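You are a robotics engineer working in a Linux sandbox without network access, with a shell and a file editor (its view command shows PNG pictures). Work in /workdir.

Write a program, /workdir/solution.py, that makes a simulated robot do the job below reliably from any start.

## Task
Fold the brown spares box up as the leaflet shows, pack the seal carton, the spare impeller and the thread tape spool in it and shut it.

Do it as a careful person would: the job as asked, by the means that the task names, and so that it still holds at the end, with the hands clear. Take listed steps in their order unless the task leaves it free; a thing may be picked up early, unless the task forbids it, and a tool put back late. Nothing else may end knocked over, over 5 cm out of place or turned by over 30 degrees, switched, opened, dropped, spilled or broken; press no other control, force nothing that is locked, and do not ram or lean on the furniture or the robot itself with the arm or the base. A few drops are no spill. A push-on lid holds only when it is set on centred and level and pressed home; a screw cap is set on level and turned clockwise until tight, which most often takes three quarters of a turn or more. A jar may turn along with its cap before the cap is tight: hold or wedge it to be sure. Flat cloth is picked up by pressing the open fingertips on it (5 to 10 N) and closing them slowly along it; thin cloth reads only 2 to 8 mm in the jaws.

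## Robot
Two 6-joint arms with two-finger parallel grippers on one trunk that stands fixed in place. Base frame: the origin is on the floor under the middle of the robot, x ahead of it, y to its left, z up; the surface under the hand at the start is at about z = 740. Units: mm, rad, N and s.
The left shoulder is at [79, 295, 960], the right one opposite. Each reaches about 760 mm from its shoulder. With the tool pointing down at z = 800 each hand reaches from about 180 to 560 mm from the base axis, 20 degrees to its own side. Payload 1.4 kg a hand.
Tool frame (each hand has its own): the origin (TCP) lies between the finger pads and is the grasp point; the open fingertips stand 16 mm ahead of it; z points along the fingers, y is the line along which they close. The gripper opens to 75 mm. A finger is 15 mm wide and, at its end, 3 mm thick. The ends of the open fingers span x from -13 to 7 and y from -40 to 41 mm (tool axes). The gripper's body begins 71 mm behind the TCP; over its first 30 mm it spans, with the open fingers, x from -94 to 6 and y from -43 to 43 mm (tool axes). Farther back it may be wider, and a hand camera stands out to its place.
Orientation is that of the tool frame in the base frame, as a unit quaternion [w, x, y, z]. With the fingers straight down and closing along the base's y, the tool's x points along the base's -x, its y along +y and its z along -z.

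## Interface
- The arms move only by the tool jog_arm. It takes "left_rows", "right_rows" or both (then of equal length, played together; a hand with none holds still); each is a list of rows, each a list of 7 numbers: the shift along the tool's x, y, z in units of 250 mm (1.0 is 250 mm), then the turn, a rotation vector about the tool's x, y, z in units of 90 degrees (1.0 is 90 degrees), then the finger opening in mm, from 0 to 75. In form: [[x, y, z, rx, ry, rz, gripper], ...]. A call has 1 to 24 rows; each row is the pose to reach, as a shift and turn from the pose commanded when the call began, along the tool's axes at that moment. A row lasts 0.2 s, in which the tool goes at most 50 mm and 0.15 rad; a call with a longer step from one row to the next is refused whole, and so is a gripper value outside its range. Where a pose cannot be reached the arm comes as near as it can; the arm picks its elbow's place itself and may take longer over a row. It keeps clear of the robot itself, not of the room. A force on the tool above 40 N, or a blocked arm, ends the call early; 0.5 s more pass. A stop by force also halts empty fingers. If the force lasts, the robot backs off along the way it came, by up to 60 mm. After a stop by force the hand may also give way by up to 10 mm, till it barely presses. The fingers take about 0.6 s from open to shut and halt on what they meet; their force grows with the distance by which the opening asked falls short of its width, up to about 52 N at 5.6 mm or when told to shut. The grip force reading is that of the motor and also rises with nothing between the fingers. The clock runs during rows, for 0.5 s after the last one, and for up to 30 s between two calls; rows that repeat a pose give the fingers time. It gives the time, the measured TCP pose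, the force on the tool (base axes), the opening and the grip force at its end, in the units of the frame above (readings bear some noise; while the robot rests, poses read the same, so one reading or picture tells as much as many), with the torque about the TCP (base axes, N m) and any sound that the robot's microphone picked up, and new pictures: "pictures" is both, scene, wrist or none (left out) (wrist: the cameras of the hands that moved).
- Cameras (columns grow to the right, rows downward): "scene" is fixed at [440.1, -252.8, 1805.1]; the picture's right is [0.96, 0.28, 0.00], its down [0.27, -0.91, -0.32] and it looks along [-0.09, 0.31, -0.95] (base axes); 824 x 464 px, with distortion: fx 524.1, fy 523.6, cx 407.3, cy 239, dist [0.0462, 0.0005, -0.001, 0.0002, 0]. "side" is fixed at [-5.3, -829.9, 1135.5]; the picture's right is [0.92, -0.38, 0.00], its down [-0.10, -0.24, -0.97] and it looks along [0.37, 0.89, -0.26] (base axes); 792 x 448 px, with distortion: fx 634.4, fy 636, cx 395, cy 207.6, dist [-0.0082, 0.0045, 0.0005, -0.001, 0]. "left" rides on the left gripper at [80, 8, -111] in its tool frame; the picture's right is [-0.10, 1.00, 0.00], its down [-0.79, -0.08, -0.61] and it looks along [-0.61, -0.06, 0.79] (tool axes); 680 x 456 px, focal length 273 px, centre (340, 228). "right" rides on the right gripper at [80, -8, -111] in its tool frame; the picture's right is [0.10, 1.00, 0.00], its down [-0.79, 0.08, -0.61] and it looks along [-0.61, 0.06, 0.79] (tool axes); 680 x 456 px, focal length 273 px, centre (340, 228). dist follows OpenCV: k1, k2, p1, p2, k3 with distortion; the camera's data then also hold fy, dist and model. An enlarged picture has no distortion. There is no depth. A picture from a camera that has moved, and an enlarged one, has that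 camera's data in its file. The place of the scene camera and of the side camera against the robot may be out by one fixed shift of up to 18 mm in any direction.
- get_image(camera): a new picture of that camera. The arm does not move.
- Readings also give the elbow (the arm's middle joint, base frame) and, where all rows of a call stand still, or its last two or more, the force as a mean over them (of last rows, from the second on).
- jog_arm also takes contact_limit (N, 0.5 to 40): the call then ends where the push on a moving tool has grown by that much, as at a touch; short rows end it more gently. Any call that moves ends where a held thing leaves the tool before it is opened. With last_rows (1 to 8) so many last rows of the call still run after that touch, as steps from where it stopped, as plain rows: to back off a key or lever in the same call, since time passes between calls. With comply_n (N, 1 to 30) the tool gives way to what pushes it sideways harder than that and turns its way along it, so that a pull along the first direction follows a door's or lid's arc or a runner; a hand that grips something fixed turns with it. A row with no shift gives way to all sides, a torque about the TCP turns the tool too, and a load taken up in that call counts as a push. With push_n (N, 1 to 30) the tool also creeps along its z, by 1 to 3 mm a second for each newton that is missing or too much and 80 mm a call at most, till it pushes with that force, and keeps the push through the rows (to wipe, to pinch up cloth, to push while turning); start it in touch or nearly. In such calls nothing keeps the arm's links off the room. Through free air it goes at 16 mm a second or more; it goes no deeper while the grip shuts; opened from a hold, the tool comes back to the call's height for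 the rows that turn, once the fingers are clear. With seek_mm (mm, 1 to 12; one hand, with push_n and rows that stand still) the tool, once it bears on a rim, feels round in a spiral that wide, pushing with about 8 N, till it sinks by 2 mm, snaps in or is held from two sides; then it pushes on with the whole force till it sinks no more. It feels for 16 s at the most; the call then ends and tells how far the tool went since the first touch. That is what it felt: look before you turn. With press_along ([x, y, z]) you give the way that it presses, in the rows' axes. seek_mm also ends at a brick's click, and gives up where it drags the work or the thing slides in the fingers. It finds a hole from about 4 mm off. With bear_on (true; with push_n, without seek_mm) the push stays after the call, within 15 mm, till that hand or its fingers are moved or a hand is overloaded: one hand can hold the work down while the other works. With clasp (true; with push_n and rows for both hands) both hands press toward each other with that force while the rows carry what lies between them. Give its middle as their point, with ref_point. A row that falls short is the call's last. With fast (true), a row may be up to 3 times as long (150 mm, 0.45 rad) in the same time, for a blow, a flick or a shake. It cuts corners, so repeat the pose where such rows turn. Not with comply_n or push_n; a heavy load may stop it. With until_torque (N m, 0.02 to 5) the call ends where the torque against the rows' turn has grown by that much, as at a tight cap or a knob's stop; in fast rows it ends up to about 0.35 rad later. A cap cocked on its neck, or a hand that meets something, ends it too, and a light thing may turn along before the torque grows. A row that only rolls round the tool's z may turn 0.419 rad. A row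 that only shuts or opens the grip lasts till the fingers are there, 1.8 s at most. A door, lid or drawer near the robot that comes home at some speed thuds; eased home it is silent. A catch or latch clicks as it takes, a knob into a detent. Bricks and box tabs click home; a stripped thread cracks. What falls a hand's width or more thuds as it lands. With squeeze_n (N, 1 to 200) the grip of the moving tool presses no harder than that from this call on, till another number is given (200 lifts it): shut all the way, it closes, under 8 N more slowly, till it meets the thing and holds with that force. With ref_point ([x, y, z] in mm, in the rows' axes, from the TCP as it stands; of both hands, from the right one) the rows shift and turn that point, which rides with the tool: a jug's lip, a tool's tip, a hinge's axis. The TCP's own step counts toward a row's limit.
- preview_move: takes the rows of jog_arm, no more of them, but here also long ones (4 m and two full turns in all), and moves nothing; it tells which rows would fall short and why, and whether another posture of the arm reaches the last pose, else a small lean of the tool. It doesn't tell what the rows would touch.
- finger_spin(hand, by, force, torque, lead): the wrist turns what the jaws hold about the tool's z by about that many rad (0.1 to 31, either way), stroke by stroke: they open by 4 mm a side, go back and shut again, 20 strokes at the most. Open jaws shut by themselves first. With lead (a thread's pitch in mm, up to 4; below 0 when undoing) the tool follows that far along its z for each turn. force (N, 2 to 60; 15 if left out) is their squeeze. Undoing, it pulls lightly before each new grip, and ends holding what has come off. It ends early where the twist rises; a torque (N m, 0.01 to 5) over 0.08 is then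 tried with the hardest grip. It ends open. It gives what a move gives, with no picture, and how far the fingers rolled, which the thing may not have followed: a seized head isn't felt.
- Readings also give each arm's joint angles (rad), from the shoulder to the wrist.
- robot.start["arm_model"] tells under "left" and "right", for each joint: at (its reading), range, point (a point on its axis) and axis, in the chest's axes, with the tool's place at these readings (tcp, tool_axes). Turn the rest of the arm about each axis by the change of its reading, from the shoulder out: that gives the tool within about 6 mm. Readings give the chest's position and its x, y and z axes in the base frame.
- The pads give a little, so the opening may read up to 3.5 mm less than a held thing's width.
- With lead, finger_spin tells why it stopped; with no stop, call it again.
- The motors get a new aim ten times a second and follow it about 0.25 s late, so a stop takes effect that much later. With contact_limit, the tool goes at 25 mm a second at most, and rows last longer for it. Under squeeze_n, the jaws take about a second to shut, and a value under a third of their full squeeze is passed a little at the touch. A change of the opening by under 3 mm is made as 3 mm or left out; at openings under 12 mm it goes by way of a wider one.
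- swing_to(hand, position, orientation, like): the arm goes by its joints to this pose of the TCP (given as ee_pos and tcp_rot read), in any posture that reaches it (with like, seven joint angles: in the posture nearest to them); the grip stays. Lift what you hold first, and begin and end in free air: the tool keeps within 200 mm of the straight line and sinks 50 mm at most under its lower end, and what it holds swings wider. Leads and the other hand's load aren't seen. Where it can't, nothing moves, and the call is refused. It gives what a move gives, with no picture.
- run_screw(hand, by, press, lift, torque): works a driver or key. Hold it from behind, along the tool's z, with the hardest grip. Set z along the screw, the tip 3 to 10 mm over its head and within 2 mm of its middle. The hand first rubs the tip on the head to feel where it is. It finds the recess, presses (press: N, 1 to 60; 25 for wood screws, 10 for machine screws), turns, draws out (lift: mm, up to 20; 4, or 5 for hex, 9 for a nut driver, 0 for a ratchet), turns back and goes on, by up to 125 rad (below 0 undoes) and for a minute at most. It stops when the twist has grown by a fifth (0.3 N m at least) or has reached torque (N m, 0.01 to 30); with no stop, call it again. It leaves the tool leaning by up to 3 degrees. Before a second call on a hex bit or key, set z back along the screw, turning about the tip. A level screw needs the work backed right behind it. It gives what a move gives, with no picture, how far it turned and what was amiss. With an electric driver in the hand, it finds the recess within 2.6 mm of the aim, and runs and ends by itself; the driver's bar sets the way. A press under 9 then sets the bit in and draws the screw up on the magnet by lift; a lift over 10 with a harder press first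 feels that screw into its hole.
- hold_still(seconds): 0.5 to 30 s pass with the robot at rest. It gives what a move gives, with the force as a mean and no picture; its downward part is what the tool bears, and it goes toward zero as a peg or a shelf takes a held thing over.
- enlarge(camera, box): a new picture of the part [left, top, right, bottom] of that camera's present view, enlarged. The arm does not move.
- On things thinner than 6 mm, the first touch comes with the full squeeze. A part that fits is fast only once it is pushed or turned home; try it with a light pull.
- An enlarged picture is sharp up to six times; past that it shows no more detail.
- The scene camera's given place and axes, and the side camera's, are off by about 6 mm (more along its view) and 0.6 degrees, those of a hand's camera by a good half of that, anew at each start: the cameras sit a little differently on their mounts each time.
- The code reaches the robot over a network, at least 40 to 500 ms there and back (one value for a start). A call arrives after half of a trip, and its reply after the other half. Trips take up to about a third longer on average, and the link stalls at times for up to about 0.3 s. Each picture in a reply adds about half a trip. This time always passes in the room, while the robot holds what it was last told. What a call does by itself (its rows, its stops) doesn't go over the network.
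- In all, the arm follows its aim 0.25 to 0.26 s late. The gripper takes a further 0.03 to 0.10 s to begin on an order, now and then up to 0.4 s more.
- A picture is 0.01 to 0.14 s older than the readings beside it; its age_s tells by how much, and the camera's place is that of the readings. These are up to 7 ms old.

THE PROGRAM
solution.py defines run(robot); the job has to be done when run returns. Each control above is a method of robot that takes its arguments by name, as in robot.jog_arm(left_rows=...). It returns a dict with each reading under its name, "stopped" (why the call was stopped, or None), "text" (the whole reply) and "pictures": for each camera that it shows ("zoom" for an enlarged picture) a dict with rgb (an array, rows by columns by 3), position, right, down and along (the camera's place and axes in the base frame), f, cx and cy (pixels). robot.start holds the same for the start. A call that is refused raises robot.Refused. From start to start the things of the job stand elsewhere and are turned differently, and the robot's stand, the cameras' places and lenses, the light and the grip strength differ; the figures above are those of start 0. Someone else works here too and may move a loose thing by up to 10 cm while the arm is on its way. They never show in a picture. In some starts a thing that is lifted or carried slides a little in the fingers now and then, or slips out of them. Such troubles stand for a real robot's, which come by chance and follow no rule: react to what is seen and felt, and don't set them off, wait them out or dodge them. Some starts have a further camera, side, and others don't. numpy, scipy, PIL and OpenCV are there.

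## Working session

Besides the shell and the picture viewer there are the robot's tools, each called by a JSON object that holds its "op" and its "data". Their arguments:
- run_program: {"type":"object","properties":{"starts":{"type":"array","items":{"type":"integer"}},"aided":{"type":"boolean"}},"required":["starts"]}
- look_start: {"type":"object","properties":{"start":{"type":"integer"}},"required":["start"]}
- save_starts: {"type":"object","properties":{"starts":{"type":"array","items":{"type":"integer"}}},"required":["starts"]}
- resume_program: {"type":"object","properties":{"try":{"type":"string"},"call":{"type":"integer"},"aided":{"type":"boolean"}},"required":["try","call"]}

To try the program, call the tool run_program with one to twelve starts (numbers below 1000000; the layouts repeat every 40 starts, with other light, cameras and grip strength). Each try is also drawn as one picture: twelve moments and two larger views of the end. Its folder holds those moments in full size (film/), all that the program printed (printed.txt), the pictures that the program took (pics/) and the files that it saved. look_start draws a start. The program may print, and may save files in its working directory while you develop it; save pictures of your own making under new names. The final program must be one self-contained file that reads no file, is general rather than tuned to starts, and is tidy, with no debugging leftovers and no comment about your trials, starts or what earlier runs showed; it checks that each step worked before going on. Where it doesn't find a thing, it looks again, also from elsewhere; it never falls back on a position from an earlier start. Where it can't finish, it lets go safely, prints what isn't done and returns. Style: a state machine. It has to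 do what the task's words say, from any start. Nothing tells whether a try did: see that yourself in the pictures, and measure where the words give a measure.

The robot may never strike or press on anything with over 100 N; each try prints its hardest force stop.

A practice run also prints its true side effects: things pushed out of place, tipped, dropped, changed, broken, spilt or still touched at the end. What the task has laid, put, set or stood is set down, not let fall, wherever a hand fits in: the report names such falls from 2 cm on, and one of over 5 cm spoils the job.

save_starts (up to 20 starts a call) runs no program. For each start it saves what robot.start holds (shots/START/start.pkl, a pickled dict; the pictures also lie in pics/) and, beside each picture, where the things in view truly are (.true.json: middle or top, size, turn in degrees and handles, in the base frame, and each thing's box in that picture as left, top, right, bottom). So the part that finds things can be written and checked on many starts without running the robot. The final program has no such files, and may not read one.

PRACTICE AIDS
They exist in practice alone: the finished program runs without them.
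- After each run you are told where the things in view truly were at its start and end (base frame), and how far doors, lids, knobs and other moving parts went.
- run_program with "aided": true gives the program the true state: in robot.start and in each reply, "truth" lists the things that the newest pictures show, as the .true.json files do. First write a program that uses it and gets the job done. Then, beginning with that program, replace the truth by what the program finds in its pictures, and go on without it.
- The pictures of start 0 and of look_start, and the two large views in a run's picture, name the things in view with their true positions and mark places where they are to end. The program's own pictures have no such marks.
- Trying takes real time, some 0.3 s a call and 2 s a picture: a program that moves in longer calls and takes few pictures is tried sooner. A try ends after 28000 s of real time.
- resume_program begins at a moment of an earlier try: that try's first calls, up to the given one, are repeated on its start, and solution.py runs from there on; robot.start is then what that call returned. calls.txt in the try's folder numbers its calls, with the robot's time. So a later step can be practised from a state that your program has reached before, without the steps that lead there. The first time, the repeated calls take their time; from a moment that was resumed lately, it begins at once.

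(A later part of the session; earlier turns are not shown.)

{"op": "run_program", "data": {"starts": [160,165,166,167,169,170,171,172,173,174], "aided": false}}

```text
start 160: the program ran to its end; ended at 1805 s after 710 calls; force stops 0; side effects: none; picture: runs/103_start160/film.png
truly, at the start (base frame, mm): brown spares box middle [345.0, 239.0, 741.0], turned 149.0 degrees; seal carton middle [472.0, -227.0, 752.0], turned -85.0 degrees; brown spares box inside top [344.0, 237.0, 743.0], turned 149.0 degrees; spare impeller middle [375.0, -80.0, 751.0], turned -164.0 degrees; thread tape spool middle [511.0, -104.0, 749.0], turned 95.0 degrees; brown spares box left lid wing middle [338.0, 26.0, 741.0], turned to 0.0 degrees (shut 90.0, open 0.0); brown spares box lid flap middle [209.0, 8.0, 741.0], turned to 0.0 degrees (shut 90.0, open 0.0); brown spares box lid middle [252.0, 81.0, 741.0], turned to -0.0 degrees (shut 90.0, open 0.0); brown spares box back wall middle [297.0, 157.0, 741.0], turned to -0.0 degrees (shut 90.0, open 0.0); brown spares box left back ear middle [396.0, 101.0, 741.0], turned to 0.0 degrees (shut 90.0, open 0.0); brown spares box right back ear middle [200.0, 217.0, 741.0], turned to 0.0 degrees (shut 90.0, open 0.0); brown spares box right lid wing middle [162.0, 130.0, 741.0], turned to 0.0 degrees (shut 90.0, open 0.0); brown spares box right side middle [247.0, 297.0, 741.0], turned to -0.0 degrees (shut 90.0, open 0.0); brown spares box left side middle [443.0, 180.0, 741.0], turned to -0.0 degrees (shut 90.0, open 0.0); brown spares box front wall middle [393.0, 320.0, 741.0], turned to -0.0 degrees (shut 90.0, open 0.0); brown spares box right front ear middle [294.0, 376.0, 741.0], turned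 to -0.0 degrees (shut 90.0, open 0.0)
truly, at the end (base frame, mm): brown spares box middle [437.0, 158.0, 741.0], turned 11.0 degrees; seal carton middle [389.0, 137.0, 755.0], turned -79.0 degrees; brown spares box inside top [436.0, 159.0, 743.0], turned 11.0 degrees; spare impeller middle [429.0, 188.0, 754.0], turned -75.0 degrees; thread tape spool middle [492.0, 155.0, 752.0], turned 111.0 degrees; brown spares box left back ear middle [369.0, 209.0, 769.0], turned to 89.5 degrees (shut 90.0, open 0.0); brown spares box back wall middle [424.0, 224.0, 769.0], turned to 87.8 degrees (shut 90.0, open 0.0); brown spares box right back ear middle [481.0, 231.0, 769.0], turned to 89.5 degrees (shut 90.0, open 0.0); brown spares box left lid wing middle [355.0, 147.0, 774.0], turned to 88.2 degrees (shut 90.0, open 0.0); brown spares box lid middle [435.0, 165.0, 795.0], turned to 94.0 degrees (shut 90.0, open 0.0); brown spares box left side middle [352.0, 142.0, 769.0], turned to 89.7 degrees (shut 90.0, open 0.0); leaflet middle [644.0, 335.0, 873.0], turned -79.0 degrees; brown spares box right lid wing middle [517.0, 177.0, 774.0], turned to 89.8 degrees (shut 90.0, open 0.0); brown spares box right side middle [522.0, 174.0, 769.0], turned to 89.6 degrees (shut 90.0, open 0.0); brown spares box wall top middle [448.0, 95.0, 797.0], turned to 79.7 degrees (shut 90.0, open 0.0); brown spares box left front ear middle [392.0, 85.0, 769.0], turned to 89.6 degrees (shut 90.0, open 0.0)
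truly, parts that move: brown spares box left lid wing turns from 90 (shut) to 0 (open) degrees: 0 at the start, 0 to 148.7 on the way, 88.2 at the end; brown spares box lid flap turns from 90 (shut) to 0 (open) degrees: 0 at the start, 0 to 123.2 on the way, 85.9 at the end; brown spares box lid turns from 90 (shut) to 0 (open) degrees: -0 at the start, -1.4 to 94 on the way, 94 at the end; brown spares box back wall turns from 90 (shut) to 0 (open) degrees: -0 at the start, -0.9 to 90.4 on the way, 87.8 at the end; brown spares box left back ear turns from 90 (shut) to 0 (open) degrees: 0 at the start, -31.8 to 147.8 on the way, 89.5 at the end; brown spares box right back ear turns from 90 (shut) to 0 (open) degrees: 0 at the start, -24.8 to 147.6 on the way, 89.5 at the end; brown spares box right lid wing turns from 90 (shut) to 0 (open) degrees: 0 at the start, 0 to 152.1 on the way, 89.8 at the end; brown spares box right side turns from 90 (shut) to 0 (open) degrees: -0 at the start, -0 to 146.8 on the way, 89.6 at the end
The box is folded, packed and shut.

start 165: the program ran to its end; ended at 1853 s after 715 calls; force stops 0; side effects: none; picture: runs/103_start165/film.png
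truly, at the start (base frame, mm): brown spares box middle [397.0, -76.0, 741.0], turned -30.0 degrees; seal carton middle [563.0, -234.0, 752.0], turned -163.0 degrees; brown spares box inside top [398.0, -75.0, 743.0], turned -30.0 degrees; spare impeller middle [564.0, -323.0, 751.0], turned 50.0 degrees; thread tape spool middle [379.0, -316.0, 749.0], turned -14.0 degrees; brown spares box left side middle [298.0, -19.0, 741.0], turned to -0.0 degrees (shut 90.0, open 0.0); brown spares box left front ear middle [252.0, -99.0, 741.0], turned to -0.0 degrees (shut 90.0, open 0.0); brown spares box left back ear middle [345.0, 61.0, 741.0], turned to 0.0 degrees (shut 90.0, open 0.0); brown spares box front wall middle [350.0, -158.0, 741.0], turned to -0.0 degrees (shut 90.0, open 0.0); brown spares box wall top middle [335.0, -184.0, 741.0], turned to -0.0 degrees (shut 90.0, open 0.0); brown spares box back wall middle [444.0, 6.0, 741.0], turned to -0.0 degrees (shut 90.0, open 0.0); brown spares box inner wall middle [320.0, -211.0, 741.0], turned to -0.0 degrees (shut 90.0, open 0.0); brown spares box left lid wing middle [402.0, 136.0, 741.0], turned to 0.0 degrees (shut 90.0, open 0.0); brown spares box lid middle [489.0, 83.0, 741.0], turned to -0.0 degrees (shut 90.0, open 0.0); brown spares box right front ear middle [450.0, -213.0, 741.0], turned to -0.0 degrees (shut 90.0, open 0.0); brown spares box right side middle [496.0, -133.0, 741.0], turned to -0.0 degrees (shut 90.0, open 0.0)
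truly, at the end (base frame, mm): brown spares box middle [389.0, 58.0, 741.0], turned -23.0 degrees; seal carton middle [338.0, 65.0, 755.0], turned -114.0 degrees; brown spares box inside top [390.0, 59.0, 743.0], turned -23.0 degrees; spare impeller middle [402.0, 94.0, 754.0], turned -169.0 degrees; thread tape spool middle [428.0, 30.0, 752.0], turned 39.0 degrees; brown spares box left back ear middle [361.0, 139.0, 769.0], turned to 89.5 degrees (shut 90.0, open 0.0); brown spares box left lid wing middle [315.0, 95.0, 774.0], turned to 89.3 degrees (shut 90.0, open 0.0); brown spares box left side middle [309.0, 92.0, 769.0], turned to 89.7 degrees (shut 90.0, open 0.0); brown spares box back wall middle [416.0, 120.0, 769.0], turned to 87.8 degrees (shut 90.0, open 0.0); brown spares box lid middle [392.0, 64.0, 794.0], turned to 94.3 degrees (shut 90.0, open 0.0)
truly, parts that move: brown spares box left side turns from 90 (shut) to 0 (open) degrees: -0 at the start, -0 to 147.1 on the way, 89.7 at the end; brown spares box left front ear turns from 90 (shut) to 0 (open) degrees: -0 at the start, -25.6 to 147.3 on the way, 89.6 at the end; brown spares box left back ear turns from 90 (shut) to 0 (open) degrees: 0 at the start, -25.9 to 147.3 on the way, 89.5 at the end; brown spares box front wall turns from 90 (shut) to 0 (open) degrees: -0 at the start, -1.3 to 90.5 on the way, 89.6 at the end; brown spares box wall top turns from 90 (shut) to 0 (open) degrees: -0 at the start, -2.1 to 97.6 on the way, 79.3 at the end; brown spares box back wall turns from 90 (shut) to 0 (open) degrees: -0 at the start, -1.7 to 90.4 on the way, 87.8 at the end; brown spares box inner wall turns from 90 (shut) to 0 (open) degrees: -0 at the start, -0.3 to 110 on the way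, 99.8 at the end; brown spares box left lid wing turns from 90 (shut) to 0 (open) degrees: 0 at the start, 0 to 150.2 on the way, 89.3 at the end
While folding the wings and the flap: the right hand cannot reach [386. -59. 756.].
The box is folded, packed and shut.

start 166: the program ran to its end; ended at 1854 s after 778 calls; force stops 0; side effects: none; picture: runs/103_start166/film.png
truly, at the start (base frame, mm): brown spares box middle [446.0, 248.0, 741.0], turned 149.0 degrees; seal carton middle [429.0, -142.0, 752.0], turned 148.0 degrees; brown spares box inside top [445.0, 246.0, 743.0], turned 149.0 degrees; spare impeller middle [524.0, -93.0, 751.0], turned -35.0 degrees; thread tape spool middle [310.0, -111.0, 749.0], turned -91.0 degrees; brown spares box right lid wing middle [261.0, 142.0, 741.0], turned to 0.0 degrees (shut 90.0, open 0.0); brown spares box right back ear middle [300.0, 228.0, 741.0], turned to 0.0 degrees (shut 90.0, open 0.0); brown spares box lid middle [350.0, 91.0, 741.0], turned to -0.0 degrees (shut 90.0, open 0.0); brown spares box back wall middle [397.0, 167.0, 741.0], turned to -0.0 degrees (shut 90.0, open 0.0); brown spares box lid flap middle [306.0, 19.0, 741.0], turned to -0.0 degrees (shut 90.0, open 0.0); brown spares box right side middle [348.0, 307.0, 741.0], turned to -0.0 degrees (shut 90.0, open 0.0); brown spares box left lid wing middle [436.0, 36.0, 741.0], turned to 0.0 degrees (shut 90.0, open 0.0); brown spares box left back ear middle [495.0, 110.0, 741.0], turned to 0.0 degrees (shut 90.0, open 0.0); brown spares box left side middle [543.0, 189.0, 741.0], turned to -0.0 degrees (shut 90.0, open 0.0); brown spares box right front ear middle [397.0, 386.0, 741.0], turned to -0.0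 degrees (shut 90.0, open 0.0); brown spares box front wall middle [495.0, 328.0, 741.0], turned to -0.0 degrees (shut 90.0, open 0.0)
truly, at the end (base frame, mm): brown spares box middle [385.0, 235.0, 741.0], turned 28.0 degrees; seal carton middle [345.0, 202.0, 755.0], turned 119.0 degrees; brown spares box inside top [384.0, 236.0, 743.0], turned 28.0 degrees; spare impeller middle [372.0, 250.0, 754.0], turned -38.0 degrees; thread tape spool middle [429.0, 248.0, 752.0], turned 102.0 degrees; brown spares box back wall middle [353.0, 294.0, 769.0], turned to 87.9 degrees (shut 90.0, open 0.0); brown spares box left back ear middle [304.0, 264.0, 769.0], turned to 89.5 degrees (shut 90.0, open 0.0); brown spares box right back ear middle [405.0, 318.0, 769.0], turned to 89.5 degrees (shut 90.0, open 0.0); brown spares box lid middle [381.0, 241.0, 793.0], turned to 95.2 degrees (shut 90.0, open 0.0); brown spares box left lid wing middle [310.0, 201.0, 773.0], turned to 89.9 degrees (shut 90.0, open 0.0); brown spares box left side middle [308.0, 194.0, 769.0], turned to 89.8 degrees (shut 90.0, open 0.0); brown spares box right lid wing middle [455.0, 278.0, 773.0], turned to 88.1 degrees (shut 90.0, open 0.0); brown spares box right side middle [461.0, 276.0, 769.0], turned to 89.8 degrees (shut 90.0, open 0.0); brown spares box wall top middle [415.0, 179.0, 797.0], turned to 79.5 degrees (shut 90.0, open 0.0); brown spares box lid flap middle [411.0, 186.0, 767.0], turned to 84.6 degrees (shut 90.0, open 0.0); brown spares box inner wall middle [413.0, 182.0, 771.0], turned to 99.7 degrees (shut 90.0, open 0.0)
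truly, parts that move: brown spares box right lid wing turns from 90 (shut) to 0 (open) degrees: 0 at the start, 0 to 147.3 on the way, 88.1 at the end; brown spares box right back ear turns from 90 (shut) to 0 (open) degrees: 0 at the start, -24.2 to 147.6 on the way, 89.5 at the end; brown spares box lid turns from 90 (shut) to 0 (open) degrees: -0 at the start, -1.1 to 95.2 on the way, 95.2 at the end; brown spares box back wall turns from 90 (shut) to 0 (open) degrees: -0 at the start, -1.5 to 90.4 on the way, 87.9 at the end; brown spares box lid flap turns from 90 (shut) to 0 (open) degrees: -0 at the start, -0 to 111.8 on the way, 84.6 at the end; brown spares box right side turns from 90 (shut) to 0 (open) degrees: -0 at the start, -0 to 146.6 on the way, 89.8 at the end; brown spares box left lid wing turns from 90 (shut) to 0 (open) degrees: 0 at the start, 0 to 151.5 on the way, 89.9 at the end; brown spares box left back ear turns from 90 (shut) to 0 (open) degrees: 0 at the start, -24 to 147.8 on the way, 89.5 at the end
The box is folded, packed and shut.

start 167: the program ran to its end; ended at 1942 s after 779 calls; force stops 0; side effects: none; picture: runs/103_start167/film.png
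truly, at the start (base frame, mm): brown spares box middle [479.0, 142.0, 741.0], turned -1.0 degrees; seal carton middle [356.0, -176.0, 752.0], turned -174.0 degrees; brown spares box inside top [479.0, 144.0, 743.0], turned -1.0 degrees; spare impeller middle [417.0, -258.0, 751.0], turned 35.0 degrees; thread tape spool middle [559.0, -146.0, 749.0], turned 149.0 degrees; brown spares box left side middle [365.0, 143.0, 741.0], turned to -0.0 degrees (shut 90.0, open 0.0); brown spares box left front ear middle [364.0, 51.0, 741.0], turned to -0.0 degrees (shut 90.0, open 0.0); brown spares box left back ear middle [366.0, 236.0, 741.0], turned to 0.0 degrees (shut 90.0, open 0.0); brown spares box front wall middle [478.0, 48.0, 741.0], turned to -0.0 degrees (shut 90.0, open 0.0); brown spares box wall top middle [478.0, 17.0, 741.0], turned to -0.0 degrees (shut 90.0, open 0.0); brown spares box back wall middle [480.0, 236.0, 741.0], turned to -0.0 degrees (shut 90.0, open 0.0); brown spares box left lid wing middle [379.0, 329.0, 741.0], turned to 0.0 degrees (shut 90.0, open 0.0); brown spares box inner wall middle [478.0, -13.0, 741.0], turned to -0.0 degrees (shut 90.0, open 0.0); brown spares box lid middle [481.0, 325.0, 741.0], turned to -0.0 degrees (shut 90.0, open 0.0); brown spares box right side middle [593.0, 141.0, 741.0], turned to -0.0 degrees (shut 90.0, open 0.0); brown spares box right front ear middle [592.0, 49.0, 741.0], turned to -0.0 degrees (shut 90.0, open 0.0)
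truly, at the end (base frame, mm): brown spares box middle [391.0, 20.0, 741.0], turned -10.0 degrees; seal carton middle [335.0, 18.0, 755.0], turned 80.0 degrees; brown spares box inside top [392.0, 22.0, 743.0], turned -10.0 degrees; spare impeller middle [388.0, 42.0, 754.0], turned 129.0 degrees; thread tape spool middle [430.0, 0.0, 752.0], turned -145.0 degrees; brown spares box left back ear middle [346.0, 93.0, 769.0], turned to 89.6 degrees (shut 90.0, open 0.0); brown spares box back wall middle [403.0, 86.0, 769.0], turned to 89.0 degrees (shut 90.0, open 0.0)
truly, parts that move: brown spares box left side turns from 90 (shut) to 0 (open) degrees: -0 at the start, -0 to 145.1 on the way, 89.7 at the end; brown spares box left front ear turns from 90 (shut) to 0 (open) degrees: -0 at the start, -19.8 to 148.5 on the way, 89.6 at the end; brown spares box left back ear turns from 90 (shut) to 0 (open) degrees: 0 at the start, -20.1 to 148.2 on the way, 89.6 at the end; brown spares box front wall turns from 90 (shut) to 0 (open) degrees: -0 at the start, -1.6 to 90.4 on the way, 89.6 at the end; brown spares box wall top turns from 90 (shut) to 0 (open) degrees: -0 at the start, -1.5 to 97.4 on the way, 79.7 at the end; brown spares box back wall turns from 90 (shut) to 0 (open) degrees: -0 at the start, -2.1 to 90.4 on the way, 89 at the end; brown spares box left lid wing turns from 90 (shut) to 0 (open) degrees: 0 at the start, 0 to 149 on the way, 88.1 at the end; brown spares box inner wall turns from 90 (shut) to 0 (open) degrees: -0 at the start, -0.5 to 109.4 on the way, 99.4 at the end
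The box is folded, packed and shut.

start 169: the program ran to its end; ended at 1811 s after 745 calls; force stops 0; side effects: none; picture: runs/103_start169/film.png
truly, at the start (base frame, mm): brown spares box middle [478.0, -11.0, 741.0], turned -10.0 degrees; seal carton middle [544.0, -282.0, 752.0], turned 18.0 degrees; brown spares box inside top [478.0, -9.0, 743.0], turned -10.0 degrees; spare impeller middle [428.0, -281.0, 751.0], turned -50.0 degrees; thread tape spool middle [641.0, -167.0, 749.0], turned -95.0 degrees; brown spares box left side middle [366.0, 10.0, 741.0], turned to -0.0 degrees (shut 90.0, open 0.0); brown spares box left back ear middle [382.0, 101.0, 741.0], turned to 0.0 degrees (shut 90.0, open 0.0); brown spares box left front ear middle [349.0, -81.0, 741.0], turned to -0.0 degrees (shut 90.0, open 0.0); brown spares box left lid wing middle [410.0, 191.0, 741.0], turned to 0.0 degrees (shut 90.0, open 0.0); brown spares box back wall middle [495.0, 82.0, 741.0], turned to -0.0 degrees (shut 90.0, open 0.0); brown spares box front wall middle [461.0, -103.0, 741.0], turned to -0.0 degrees (shut 90.0, open 0.0); brown spares box wall top middle [456.0, -134.0, 741.0], turned to -0.0 degrees (shut 90.0, open 0.0); brown spares box inner wall middle [450.0, -164.0, 741.0], turned to -0.0 degrees (shut 90.0, open 0.0); brown spares box lid middle [511.0, 170.0, 741.0], turned to -0.0 degrees (shut 90.0, open 0.0); brown spares box right side middle [590.0, -31.0, 741.0], turned to -0.0 degrees (shut 90.0, open 0.0); brown spares box right back ear middle [607.0, 60.0, 741.0], turned to 0.0 degrees (shut 90.0, open 0.0)
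truly, at the end (base frame, mm): brown spares box middle [418.0, 60.0, 741.0], turned -31.0 degrees; seal carton middle [369.0, 75.0, 755.0], turned -123.0 degrees; brown spares box inside top [418.0, 62.0, 743.0], turned -31.0 degrees; spare impeller middle [427.0, 81.0, 754.0], turned 69.0 degrees; thread tape spool middle [450.0, 26.0, 752.0], turned -55.0 degrees; brown spares box left back ear middle [402.0, 144.0, 769.0], turned to 89.6 degrees (shut 90.0, open 0.0); brown spares box left lid wing middle [349.0, 107.0, 773.0], turned to 89.3 degrees (shut 90.0, open 0.0); brown spares box left side middle [344.0, 106.0, 769.0], turned to 89.7 degrees (shut 90.0, open 0.0); brown spares box back wall middle [452.0, 118.0, 769.0], turned to 89.2 degrees (shut 90.0, open 0.0)
truly, parts that move: brown spares box left side turns from 90 (shut) to 0 (open) degrees: -0 at the start, -0 to 146.7 on the way, 89.7 at the end; brown spares box left back ear turns from 90 (shut) to 0 (open) degrees: 0 at the start, -24.6 to 147.4 on the way, 89.6 at the end; brown spares box left front ear turns from 90 (shut) to 0 (open) degrees: -0 at the start, -24.3 to 147.5 on the way, 89.6 at the end; brown spares box left lid wing turns from 90 (shut) to 0 (open) degrees: 0 at the start, 0 to 150.3 on the way, 89.3 at the end; brown spares box back wall turns from 90 (shut) to 0 (open) degrees: -0 at the start, -1.5 to 90.4 on the way, 89.2 at the end; brown spares box front wall turns from 90 (shut) to 0 (open) degrees: -0 at the start, -1.1 to 90.4 on the way, 89.6 at the end; brown spares box wall top turns from 90 (shut) to 0 (open) degrees: -0 at the start, -1.4 to 97.8 on the way, 79.9 at the end; brown spares box inner wall turns from 90 (shut) to 0 (open) degrees: -0 at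 the start, -0.2 to 110.3 on the way, 99.3 at the end
The box is folded, packed and shut.

start 170: the program ran to its end; ended at 1562 s after 631 calls; force stops 0; side effects: none; picture: runs/103_start170/film.png
truly, at the start (base frame, mm): brown spares box middle [392.0, -16.0, 741.0], turned 45.0 degrees; seal carton middle [253.0, -260.0, 752.0], turned 23.0 degrees; brown spares box inside top [391.0, -15.0, 743.0], turned 45.0 degrees; spare impeller middle [469.0, -253.0, 751.0], turned -74.0 degrees; thread tape spool middle [620.0, -203.0, 749.0], turned -129.0 degrees; brown spares box back wall middle [326.0, 50.0, 741.0], turned to -0.0 degrees (shut 90.0, open 0.0); brown spares box left back ear middle [246.0, -31.0, 741.0], turned to 0.0 degrees (shut 90.0, open 0.0); brown spares box lid middle [263.0, 113.0, 741.0], turned to -0.0 degrees (shut 90.0, open 0.0); brown spares box left lid wing middle [188.0, 43.0, 741.0], turned to 0.0 degrees (shut 90.0, open 0.0); brown spares box left front ear middle [377.0, -162.0, 741.0], turned to -0.0 degrees (shut 90.0, open 0.0); brown spares box left side middle [311.0, -97.0, 741.0], turned to -0.0 degrees (shut 90.0, open 0.0); brown spares box lid flap middle [203.0, 173.0, 741.0], turned to 0.0 degrees (shut 90.0, open 0.0); brown spares box right back ear middle [407.0, 130.0, 741.0], turned to 0.0 degrees (shut 90.0, open 0.0); brown spares box right lid wing middle [333.0, 188.0, 741.0], turned to 0.0 degrees (shut 90.0, open 0.0); brown spares box right side middle [473.0, 64.0, 741.0], turned to -0.0 degrees (shut 90.0, open 0.0); brown spares box front wall middle [459.0, -83.0, 741.0], turned to -0.0 degrees (shut 90.0, open 0.0)
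truly, at the end (base frame, mm): brown spares box middle [381.0, 83.0, 741.0], turned -22.0 degrees; seal carton middle [326.0, 92.0, 755.0], turned 68.0 degrees; brown spares box inside top [382.0, 85.0, 743.0], turned -22.0 degrees; spare impeller middle [387.0, 113.0, 754.0], turned 84.0 degrees; thread tape spool middle [417.0, 58.0, 752.0], turned -151.0 degrees; brown spares box left back ear middle [351.0, 163.0, 769.0], turned to 89.5 degrees (shut 90.0, open 0.0); brown spares box left lid wing middle [306.0, 118.0, 774.0], turned to 89.0 degrees (shut 90.0, open 0.0); brown spares box left side middle [301.0, 115.0, 769.0], turned to 89.6 degrees (shut 90.0, open 0.0); brown spares box back wall middle [406.0, 146.0, 769.0], turned to 87.8 degrees (shut 90.0, open 0.0); brown spares box lid middle [384.0, 90.0, 794.0], turned to 94.1 degrees (shut 90.0, open 0.0); brown spares box right back ear middle [458.0, 121.0, 769.0], turned to 89.5 degrees (shut 90.0, open 0.0)
truly, parts that move: brown spares box back wall turns from 90 (shut) to 0 (open) degrees: -0 at the start, -1.5 to 90.4 on the way, 87.8 at the end; brown spares box left back ear turns from 90 (shut) to 0 (open) degrees: 0 at the start, -24 to 147.8 on the way, 89.5 at the end; brown spares box lid turns from 90 (shut) to 0 (open) degrees: -0 at the start, -1.4 to 94.1 on the way, 94.1 at the end; brown spares box left lid wing turns from 90 (shut) to 0 (open) degrees: 0 at the start, 0 to 149.5 on the way, 89 at the end; brown spares box left front ear turns from 90 (shut) to 0 (open) degrees: -0 at the start, -23.7 to 147.8 on the way, 89.6 at the end; brown spares box left side turns from 90 (shut) to 0 (open) degrees: -0 at the start, -0 to 146.5 on the way, 89.6 at the end; brown spares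 box lid flap turns from 90 (shut) to 0 (open) degrees: 0 at the start, 0 to 122.2 on the way, 85.7 at the end; brown spares box right back ear turns from 90 (shut) to 0 (open) degrees: 0 at the start, -22.8 to 147.3 on the way, 89.5 at the end
While packing the parts: the thread tape spool is not where it was.
The box is folded, packed and shut.

start 171: the program ran to its end; ended at 1868 s after 694 calls; force stops 0; side effects: none; picture: runs/103_start171/film.png
truly, at the start (base frame, mm): brown spares box middle [313.0, 235.0, 741.0], turned -1.0 degrees; seal carton middle [301.0, -77.0, 752.0], turned -96.0 degrees; brown spares box inside top [313.0, 237.0, 743.0], turned -1.0 degrees; spare impeller middle [355.0, -182.0, 751.0], turned 112.0 degrees; thread tape spool middle [480.0, -58.0, 749.0], turned -35.0 degrees; brown spares box front wall middle [312.0, 141.0, 741.0], turned to -0.0 degrees (shut 90.0, open 0.0); brown spares box wall top middle [312.0, 110.0, 741.0], turned to -0.0 degrees (shut 90.0, open 0.0); brown spares box inner wall middle [311.0, 80.0, 741.0], turned to -0.0 degrees (shut 90.0, open 0.0); brown spares box left front ear middle [198.0, 144.0, 741.0], turned to -0.0 degrees (shut 90.0, open 0.0); brown spares box left side middle [199.0, 236.0, 741.0], turned to -0.0 degrees (shut 90.0, open 0.0); brown spares box right front ear middle [426.0, 142.0, 741.0], turned to -0.0 degrees (shut 90.0, open 0.0); brown spares box right side middle [427.0, 234.0, 741.0], turned to -0.0 degrees (shut 90.0, open 0.0); brown spares box back wall middle [314.0, 330.0, 741.0], turned to -0.0 degrees (shut 90.0, open 0.0); brown spares box left back ear middle [200.0, 329.0, 741.0], turned to 0.0 degrees (shut 90.0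, open 0.0); brown spares box right back ear middle [428.0, 327.0, 741.0], turned to 0.0 degrees (shut 90.0, open 0.0); brown spares box lid middle [314.0, 419.0, 741.0], turned to -0.0 degrees (shut 90.0, open 0.0)
truly, at the end (base frame, mm): brown spares box middle [430.0, 226.0, 741.0], turned 26.0 degrees; seal carton middle [388.0, 193.0, 755.0], turned -65.0 degrees; brown spares box inside top [429.0, 227.0, 743.0], turned 26.0 degrees; spare impeller middle [415.0, 247.0, 754.0], turned -70.0 degrees; thread tape spool middle [476.0, 236.0, 752.0], turned 80.0 degrees; brown spares box left back ear middle [351.0, 258.0, 769.0], turned to 89.5 degrees (shut 90.0, open 0.0); brown spares box back wall middle [401.0, 287.0, 769.0], turned to 87.8 degrees (shut 90.0, open 0.0); brown spares box right back ear middle [454.0, 308.0, 769.0], turned to 89.5 degrees (shut 90.0, open 0.0); brown spares box lid middle [427.0, 232.0, 794.0], turned to 94.3 degrees (shut 90.0, open 0.0); brown spares box left lid wing middle [354.0, 194.0, 774.0], turned to 88.7 degrees (shut 90.0, open 0.0); brown spares box left side middle [352.0, 188.0, 769.0], turned to 89.7 degrees (shut 90.0, open 0.0); brown spares box right lid wing middle [502.0, 266.0, 774.0], turned to 88.5 degrees (shut 90.0, open 0.0); brown spares box right side middle [508.0, 263.0, 769.0], turned to 89.7 degrees (shut 90.0, open 0.0); brown spares box wall top middle [458.0, 169.0, 797.0], turned to 80.6 degrees (shut 90.0, open 0.0); brown spares box lid flap middle [454.0, 176.0, 769.0], turned to 85.5 degrees (shut 90.0, open 0.0); brown spares box left front ear middle [406.0, 144.0, 769.0], turned to 89.6 degrees (shut 90.0, open 0.0)
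truly, parts that move: brown spares box front wall turns from 90 (shut) to 0 (open) degrees: -0 at the start, -1.3 to 90.5 on the way, 89.6 at the end; brown spares box wall top turns from 90 (shut) to 0 (open) degrees: -0 at the start, -1.3 to 97.9 on the way, 80.6 at the end; brown spares box inner wall turns from 90 (shut) to 0 (open) degrees: -0 at the start, -0 to 108.9 on the way, 98.6 at the end; brown spares box left front ear turns from 90 (shut) to 0 (open) degrees: -0 at the start, -22.4 to 148 on the way, 89.6 at the end; brown spares box left side turns from 90 (shut) to 0 (open) degrees: -0 at the start, -0 to 146.1 on the way, 89.7 at the end; brown spares box right front ear turns from 90 (shut) to 0 (open) degrees: -0 at the start, -32.6 to 147.7 on the way, 89.6 at the end; brown spares box right side turns from 90 (shut) to 0 (open) degrees: -0 at the start, -0 to 149.5 on the way, 89.7 at the end; brown spares box back wall turns from 90 (shut) to 0 (open) degrees: -0 at the start, -0.9 to 90.4 on the way, 87.8 at the end
The box is folded, packed and shut.

start 172: the program ran to its end; ended at 1772 s after 678 calls; force stops 0; side effects: none; picture: runs/103_start172/film.png
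truly, at the start (base frame, mm): brown spares box middle [494.0, 212.0, 741.0], turned -156.0 degrees; seal carton middle [372.0, -157.0, 752.0], turned -131.0 degrees; brown spares box inside top [495.0, 210.0, 743.0], turned -156.0 degrees; spare impeller middle [493.0, -242.0, 751.0], turned 109.0 degrees; thread tape spool middle [380.0, -46.0, 749.0], turned 3.0 degrees; brown spares box right side middle [389.0, 166.0, 741.0], turned to -0.0 degrees (shut 90.0, open 0.0); brown spares box right back ear middle [427.0, 81.0, 741.0], turned to 0.0 degrees (shut 90.0, open 0.0); brown spares box right front ear middle [352.0, 251.0, 741.0], turned to -0.0 degrees (shut 90.0, open 0.0); brown spares box right lid wing middle [475.0, 0.0, 741.0], turned to 0.0 degrees (shut 90.0, open 0.0); brown spares box back wall middle [532.0, 125.0, 741.0], turned to -0.0 degrees (shut 90.0, open 0.0); brown spares box front wall middle [456.0, 298.0, 741.0], turned to -0.0 degrees (shut 90.0, open 0.0); brown spares box wall top middle [444.0, 326.0, 741.0], turned to -0.0 degrees (shut 90.0, open 0.0); brown spares box inner wall middle [432.0, 354.0, 741.0], turned to -0.0 degrees (shut 90.0, open 0.0); brown spares box lid middle [567.0, 44.0, 741.0], turned to -0.0 degrees (shut 90.0, open 0.0); brown spares box lid flap middle [601.0, -34.0, 741.0], turned to -0.0 degrees (shut 90.0, open 0.0); brown spares box left side middle [599.0, 257.0, 741.0], turned to -0.0 degrees (shut 90.0, open 0.0)
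truly, at the end (base frame, mm): brown spares box middle [431.0, 225.0, 741.0], turned 12.0 degrees; seal carton middle [387.0, 207.0, 755.0], turned -78.0 degrees; brown spares box inside top [431.0, 227.0, 743.0], turned 12.0 degrees; spare impeller middle [426.0, 245.0, 754.0], turned -134.0 degrees; thread tape spool middle [479.0, 225.0, 752.0], turned 148.0 degrees; brown spares box left back ear middle [362.0, 275.0, 769.0], turned to 89.5 degrees (shut 90.0, open 0.0); brown spares box back wall middle [417.0, 291.0, 769.0], turned to 87.8 degrees (shut 90.0, open 0.0); brown spares box left lid wing middle [350.0, 212.0, 774.0], turned to 89.5 degrees (shut 90.0, open 0.0); brown spares box left side middle [347.0, 207.0, 769.0], turned to 89.7 degrees (shut 90.0, open 0.0); brown spares box lid middle [430.0, 232.0, 795.0], turned to 93.9 degrees (shut 90.0, open 0.0); brown spares box right back ear middle [474.0, 299.0, 769.0], turned to 89.5 degrees (shut 90.0, open 0.0); brown spares box left front ear middle [389.0, 151.0, 769.0], turned to 89.6 degrees (shut 90.0, open 0.0); brown spares box wall top middle [445.0, 163.0, 797.0], turned to 82.3 degrees (shut 90.0, open 0.0); brown spares box right lid wing middle [511.0, 247.0, 774.0], turned to 88.2 degrees (shut 90.0, open 0.0); brown spares box lid flap middle [443.0, 171.0, 770.0], turned to 85.9 degrees (shut 90.0, open 0.0); brown spares box right side middle [516.0, 243.0, 769.0], turned to 89.7 degrees (shut 90.0, open 0.0)
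truly, parts that move: brown spares box right side turns from 90 (shut) to 0 (open) degrees: -0 at the start, -0 to 147 on the way, 89.7 at the end; brown spares box right back ear turns from 90 (shut) to 0 (open) degrees: 0 at the start, -25.5 to 148.1 on the way, 89.5 at the end; brown spares box right front ear turns from 90 (shut) to 0 (open) degrees: -0 at the start, -25.2 to 147.6 on the way, 89.6 at the end; brown spares box right lid wing turns from 90 (shut) to 0 (open) degrees: 0 at the start, 0 to 147.7 on the way, 88.2 at the end; brown spares box back wall turns from 90 (shut) to 0 (open) degrees: -0 at the start, -1.2 to 90.4 on the way, 87.8 at the end; brown spares box front wall turns from 90 (shut) to 0 (open) degrees: -0 at the start, -1.2 to 90.5 on the way, 89.5 at the end; brown spares box wall top turns from 90 (shut) to 0 (open) degrees: -0 at the start, -1.8 to 97.9 on the way, 82.3 at the end; brown spares box inner wall turns from 90 (shut) to 0 (open) degrees: -0 at the start, -0.2 to 103.9 on the way, 96.9 at the end
The box is folded, packed and shut.

start 173: the program ran to its end; ended at 1636 s after 649 calls; force stops 0; side effects: none; picture: runs/103_start173/film.png
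truly, at the start (base frame, mm): brown spares box middle [406.0, 45.0, 741.0], turned 13.0 degrees; seal carton middle [405.0, -351.0, 752.0], turned 149.0 degrees; brown spares box inside top [406.0, 47.0, 743.0], turned 13.0 degrees; spare impeller middle [544.0, -158.0, 751.0], turned 3.0 degrees; thread tape spool middle [392.0, -239.0, 749.0], turned 73.0 degrees; brown spares box left side middle [295.0, 19.0, 741.0], turned to -0.0 degrees (shut 90.0, open 0.0); brown spares box left back ear middle [274.0, 109.0, 741.0], turned to 0.0 degrees (shut 90.0, open 0.0); brown spares box left front ear middle [317.0, -71.0, 741.0], turned to -0.0 degrees (shut 90.0, open 0.0); brown spares box back wall middle [385.0, 137.0, 741.0], turned to -0.0 degrees (shut 90.0, open 0.0); brown spares box left lid wing middle [264.0, 203.0, 741.0], turned to 0.0 degrees (shut 90.0, open 0.0); brown spares box inner wall middle [442.0, -106.0, 741.0], turned to -0.0 degrees (shut 90.0, open 0.0); brown spares box wall top middle [435.0, -77.0, 741.0], turned to -0.0 degrees (shut 90.0, open 0.0); brown spares box front wall middle [428.0, -47.0, 741.0], turned to -0.0 degrees (shut 90.0, open 0.0); brown spares box lid middle [364.0, 224.0, 741.0], turned to -0.0 degrees (shut 90.0, open 0.0); brown spares box right side middle [517.0, 71.0, 741.0], turned to -0.0 degrees (shut 90.0, open 0.0); brown spares box right back ear middle [496.0, 161.0, 741.0], turned to 0.0 degrees (shut 90.0, open 0.0)
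truly, at the end (base frame, mm): brown spares box middle [363.0, 13.0, 741.0], turned -21.0 degrees; seal carton middle [310.0, 22.0, 755.0], turned 69.0 degrees; brown spares box inside top [363.0, 15.0, 743.0], turned -21.0 degrees; spare impeller middle [363.0, 28.0, 754.0], turned -32.0 degrees; thread tape spool middle [400.0, -15.0, 752.0], turned 144.0 degrees; brown spares box left back ear middle [332.0, 93.0, 769.0], turned to 89.5 degrees (shut 90.0, open 0.0); brown spares box back wall middle [387.0, 76.0, 769.0], turned to 87.8 degrees (shut 90.0, open 0.0)
truly, parts that move: brown spares box left side turns from 90 (shut) to 0 (open) degrees: -0 at the start, -0 to 148 on the way, 89.7 at the end; brown spares box left back ear turns from 90 (shut) to 0 (open) degrees: 0 at the start, -27.8 to 147.9 on the way, 89.5 at the end; brown spares box left front ear turns from 90 (shut) to 0 (open) degrees: -0 at the start, -27.8 to 147.8 on the way, 89.6 at the end; brown spares box back wall turns from 90 (shut) to 0 (open) degrees: -0 at the start, -1 to 90.4 on the way, 87.8 at the end; brown spares box left lid wing turns from 90 (shut) to 0 (open) degrees: 0 at the start, 0 to 148.7 on the way, 88.2 at the end; brown spares box inner wall turns from 90 (shut) to 0 (open) degrees: -0 at the start, -0.2 to 105.9 on the way, 98.7 at the end; brown spares box wall top turns from 90 (shut) to 0 (open) degrees: -0 at the start, -1.6 to 98.1 on the way, 80.5 at the end; brown spares box front wall turns from 90 (shut) to 0 (open) degrees: -0 at the start, -1.3 to 90.5 on the way, 89.6 at the end
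The box is folded, packed and shut.

start 174: the program ran to its end; ended at 1848 s after 757 calls; force stops 0; side effects: none; picture: runs/103_start174/film.png
truly, at the start (base frame, mm): brown spares box middle [440.0, 138.0, 741.0], turned -22.0 degrees; seal carton middle [588.0, -73.0, 752.0], turned -12.0 degrees; brown spares box inside top [440.0, 140.0, 743.0], turned -22.0 degrees; spare impeller middle [418.0, -308.0, 751.0], turned 178.0 degrees; thread tape spool middle [494.0, -140.0, 749.0], turned 44.0 degrees; brown spares box left side middle [333.0, 180.0, 741.0], turned to -0.0 degrees (shut 90.0, open 0.0); brown spares box left back ear middle [367.0, 266.0, 741.0], turned to 0.0 degrees (shut 90.0, open 0.0); brown spares box left front ear middle [300.0, 94.0, 741.0], turned to -0.0 degrees (shut 90.0, open 0.0); brown spares box back wall middle [474.0, 226.0, 741.0], turned to -0.0 degrees (shut 90.0, open 0.0); brown spares box front wall middle [405.0, 50.0, 741.0], turned to -0.0 degrees (shut 90.0, open 0.0); brown spares box wall top middle [394.0, 22.0, 741.0], turned to -0.0 degrees (shut 90.0, open 0.0); brown spares box inner wall middle [382.0, -7.0, 741.0], turned to -0.0 degrees (shut 90.0, open 0.0); brown spares box left lid wing middle [413.0, 349.0, 741.0], turned to 0.0 degrees (shut 90.0, open 0.0); brown spares box lid middle [507.0, 309.0, 741.0], turned to -0.0 degrees (shut 90.0, open 0.0); brown spares box right side middle [546.0, 96.0, 741.0], turned to -0.0 degrees (shut 90.0, open 0.0); brown spares box right back ear middle [580.0, 182.0, 741.0], turned to 0.0 degrees (shut 90.0, open 0.0)
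truly, at the end (base frame, mm): brown spares box middle [378.0, 231.0, 741.0], turned 20.0 degrees; seal carton middle [333.0, 202.0, 755.0], turned 109.0 degrees; brown spares box inside top [378.0, 232.0, 743.0], turned 20.0 degrees; spare impeller middle [370.0, 247.0, 754.0], turned -55.0 degrees; thread tape spool middle [421.0, 234.0, 752.0], turned 143.0 degrees; brown spares box back wall middle [356.0, 294.0, 769.0], turned to 88.9 degrees (shut 90.0, open 0.0); brown spares box left back ear middle [303.0, 271.0, 769.0], turned to 89.5 degrees (shut 90.0, open 0.0); brown spares box right back ear middle [411.0, 310.0, 769.0], turned to 89.5 degrees (shut 90.0, open 0.0); brown spares box lid middle [376.0, 236.0, 793.0], turned to 94.1 degrees (shut 90.0, open 0.0); brown spares box left lid wing middle [299.0, 207.0, 773.0], turned to 88.1 degrees (shut 90.0, open 0.0); brown spares box left side middle [297.0, 201.0, 769.0], turned to 89.7 degrees (shut 90.0, open 0.0); brown spares box right lid wing middle [455.0, 262.0, 773.0], turned to 88.1 degrees (shut 90.0, open 0.0); brown spares box right side middle [460.0, 260.0, 769.0], turned to 89.7 degrees (shut 90.0, open 0.0); brown spares box wall top middle [400.0, 171.0, 797.0], turned to 79.9 degrees (shut 90.0, open 0.0); brown spares box lid flap middle [397.0, 178.0, 767.0], turned to 85.8 degrees (shut 90.0, open 0.0); brown spares box inner wall middle [398.0, 174.0, 771.0], turned to 99.2 degrees (shut 90.0, open 0.0)
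truly, parts that move: brown spares box left side turns from 90 (shut) to 0 (open) degrees: -0 at the start, -0 to 146.8 on the way, 89.7 at the end; brown spares box left back ear turns from 90 (shut) to 0 (open) degrees: 0 at the start, -24.8 to 147.7 on the way, 89.5 at the end; brown spares box left front ear turns from 90 (shut) to 0 (open) degrees: -0 at the start, -24.5 to 148.2 on the way, 89.6 at the end; brown spares box back wall turns from 90 (shut) to 0 (open) degrees: -0 at the start, -2.7 to 90.4 on the way, 88.9 at the end; brown spares box front wall turns from 90 (shut) to 0 (open) degrees: -0 at the start, -0.4 to 90.4 on the way, 89.6 at the end; brown spares box wall top turns from 90 (shut) to 0 (open) degrees: -0 at the start, -1.2 to 98.1 on the way, 79.9 at the end; brown spares box inner wall turns from 90 (shut) to 0 (open) degrees: -0 at the start, -0 to 109.9 on the way, 99.2 at the end; brown spares box left lid wing turns from 90 (shut) to 0 (open) degrees: 0 at the start, 0 to 147.5 on the way, 88.1 at the end
The box is folded, packed and shut.
```

```bash
cd /workdir; cat ends.py; python ends.py 103 .62; ls runs/103_start167 runs/103_start167/film
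```

```text
import sys,glob,cv2,numpy as np
ims=[]
for d in sorted(glob.glob(f'/workdir/runs/{sys.argv[1]}_start*'),key=lambda d:int(d.split('start')[-1])):
    im=cv2.imread(d+'/film.png'); h,w=im.shape[:2]
    im=im[int(h*float(sys.argv[2])) if len(sys.argv)>2 else 0:]
    im=cv2.resize(im,(780,int(780*im.shape[0]/im.shape[1])),interpolation=cv2.INTER_AREA); cv2.putText(im,d.split('_')[-1],(5,im.shape[0]-8),0,.7,(0,255,255),2); ims.append(im)
H=max(i.shape[0] for i in ims); ims=[np.vstack([i,np.zeros((H-i.shape[0],780,3),'u1')]) for i in ims]
ims+=[0*ims[0]]*(len(ims)%2)
cv2.imwrite('/workdir/m.png',np.vstack([np.hstack(ims[i:i+2]) for i in range(0,len(ims),2)]))
runs/103_start167:
calls.txt
film
film.png
pics
printed.txt
solution.py

runs/103_start167/film:
00_0s.png
01_56s.png
02_214s.png
03_425s.png
04_643s.png
05_803s.png
06_1103s.png
07_1324s.png
08_1490s.png
09_1590s.png
10_1822s.png
11_1942s.png
```

View /workdir/m.png

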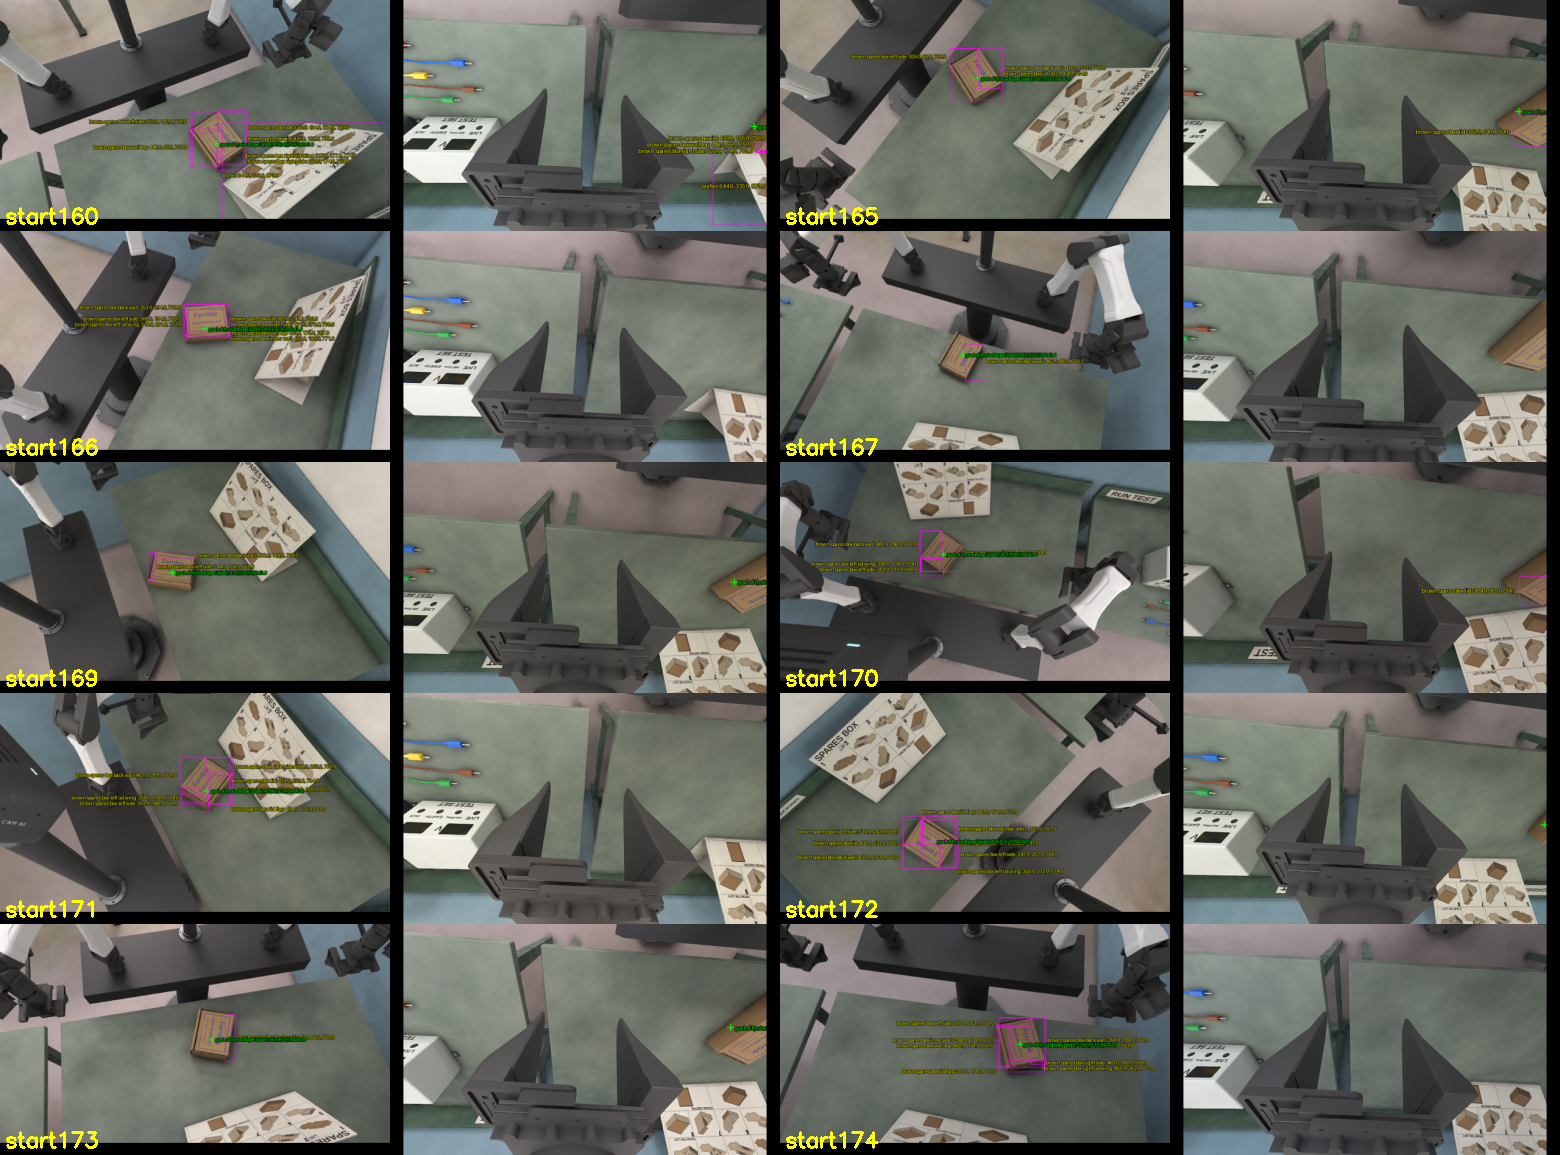

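```bash
cd /workdir && cat > last.py <<'E'
import sys,glob,cv2,numpy as np
ims=[]
for d in sorted(glob.glob(f'/workdir/runs/{sys.argv[1]}_start*'),key=lambda d:int(d.split('start')[-1])):
    fs=sorted((f for f in glob.glob(d+'/pics/*.png') if 'left' in f or 'right' in f),key=lambda f:int(f.split('/')[-1].split('_')[0]))
    im=cv2.imread(fs[-1])[:340,100:580]; im=cv2.resize(im,(400,283),interpolation=cv2.INTER_AREA)
    cv2.putText(im,d.split('_')[-1]+' '+fs[-1].split('/')[-1][:-4],(5,18),0,.55,(0,255,255),2); ims.append(im)
ims+=[0*ims[0]]*(-len(ims)%4)
cv2.imwrite('/workdir/m.png',np.vstack([np.hstack(ims[i:i+4]) for i in range(0,len(ims),4)]))
E
python last.py 103; ls runs/103_start167/pics | tail -4; tail -3 runs/103_start167/calls.txt | cut -c1-200; for d in runs/103_*; do echo $d $(grep -c -i thud $d/calls.txt) $(grep -c -i "left the tool" $d/calls.txt); done
```

```text
802_left.json
802_left.png
822_left.json
822_left.png
777 1934.5 s get_image
778 1940.5 s jog_arm
779 1942.1 s jog_arm
runs/103_start160 0 0
runs/103_start165 0 0
runs/103_start166 0 0
runs/103_start167 0 0
runs/103_start169 0 0
runs/103_start170 0 0
runs/103_start171 0 0
runs/103_start172 0 0
runs/103_start173 0 0
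runs/103_start174 0 0
```

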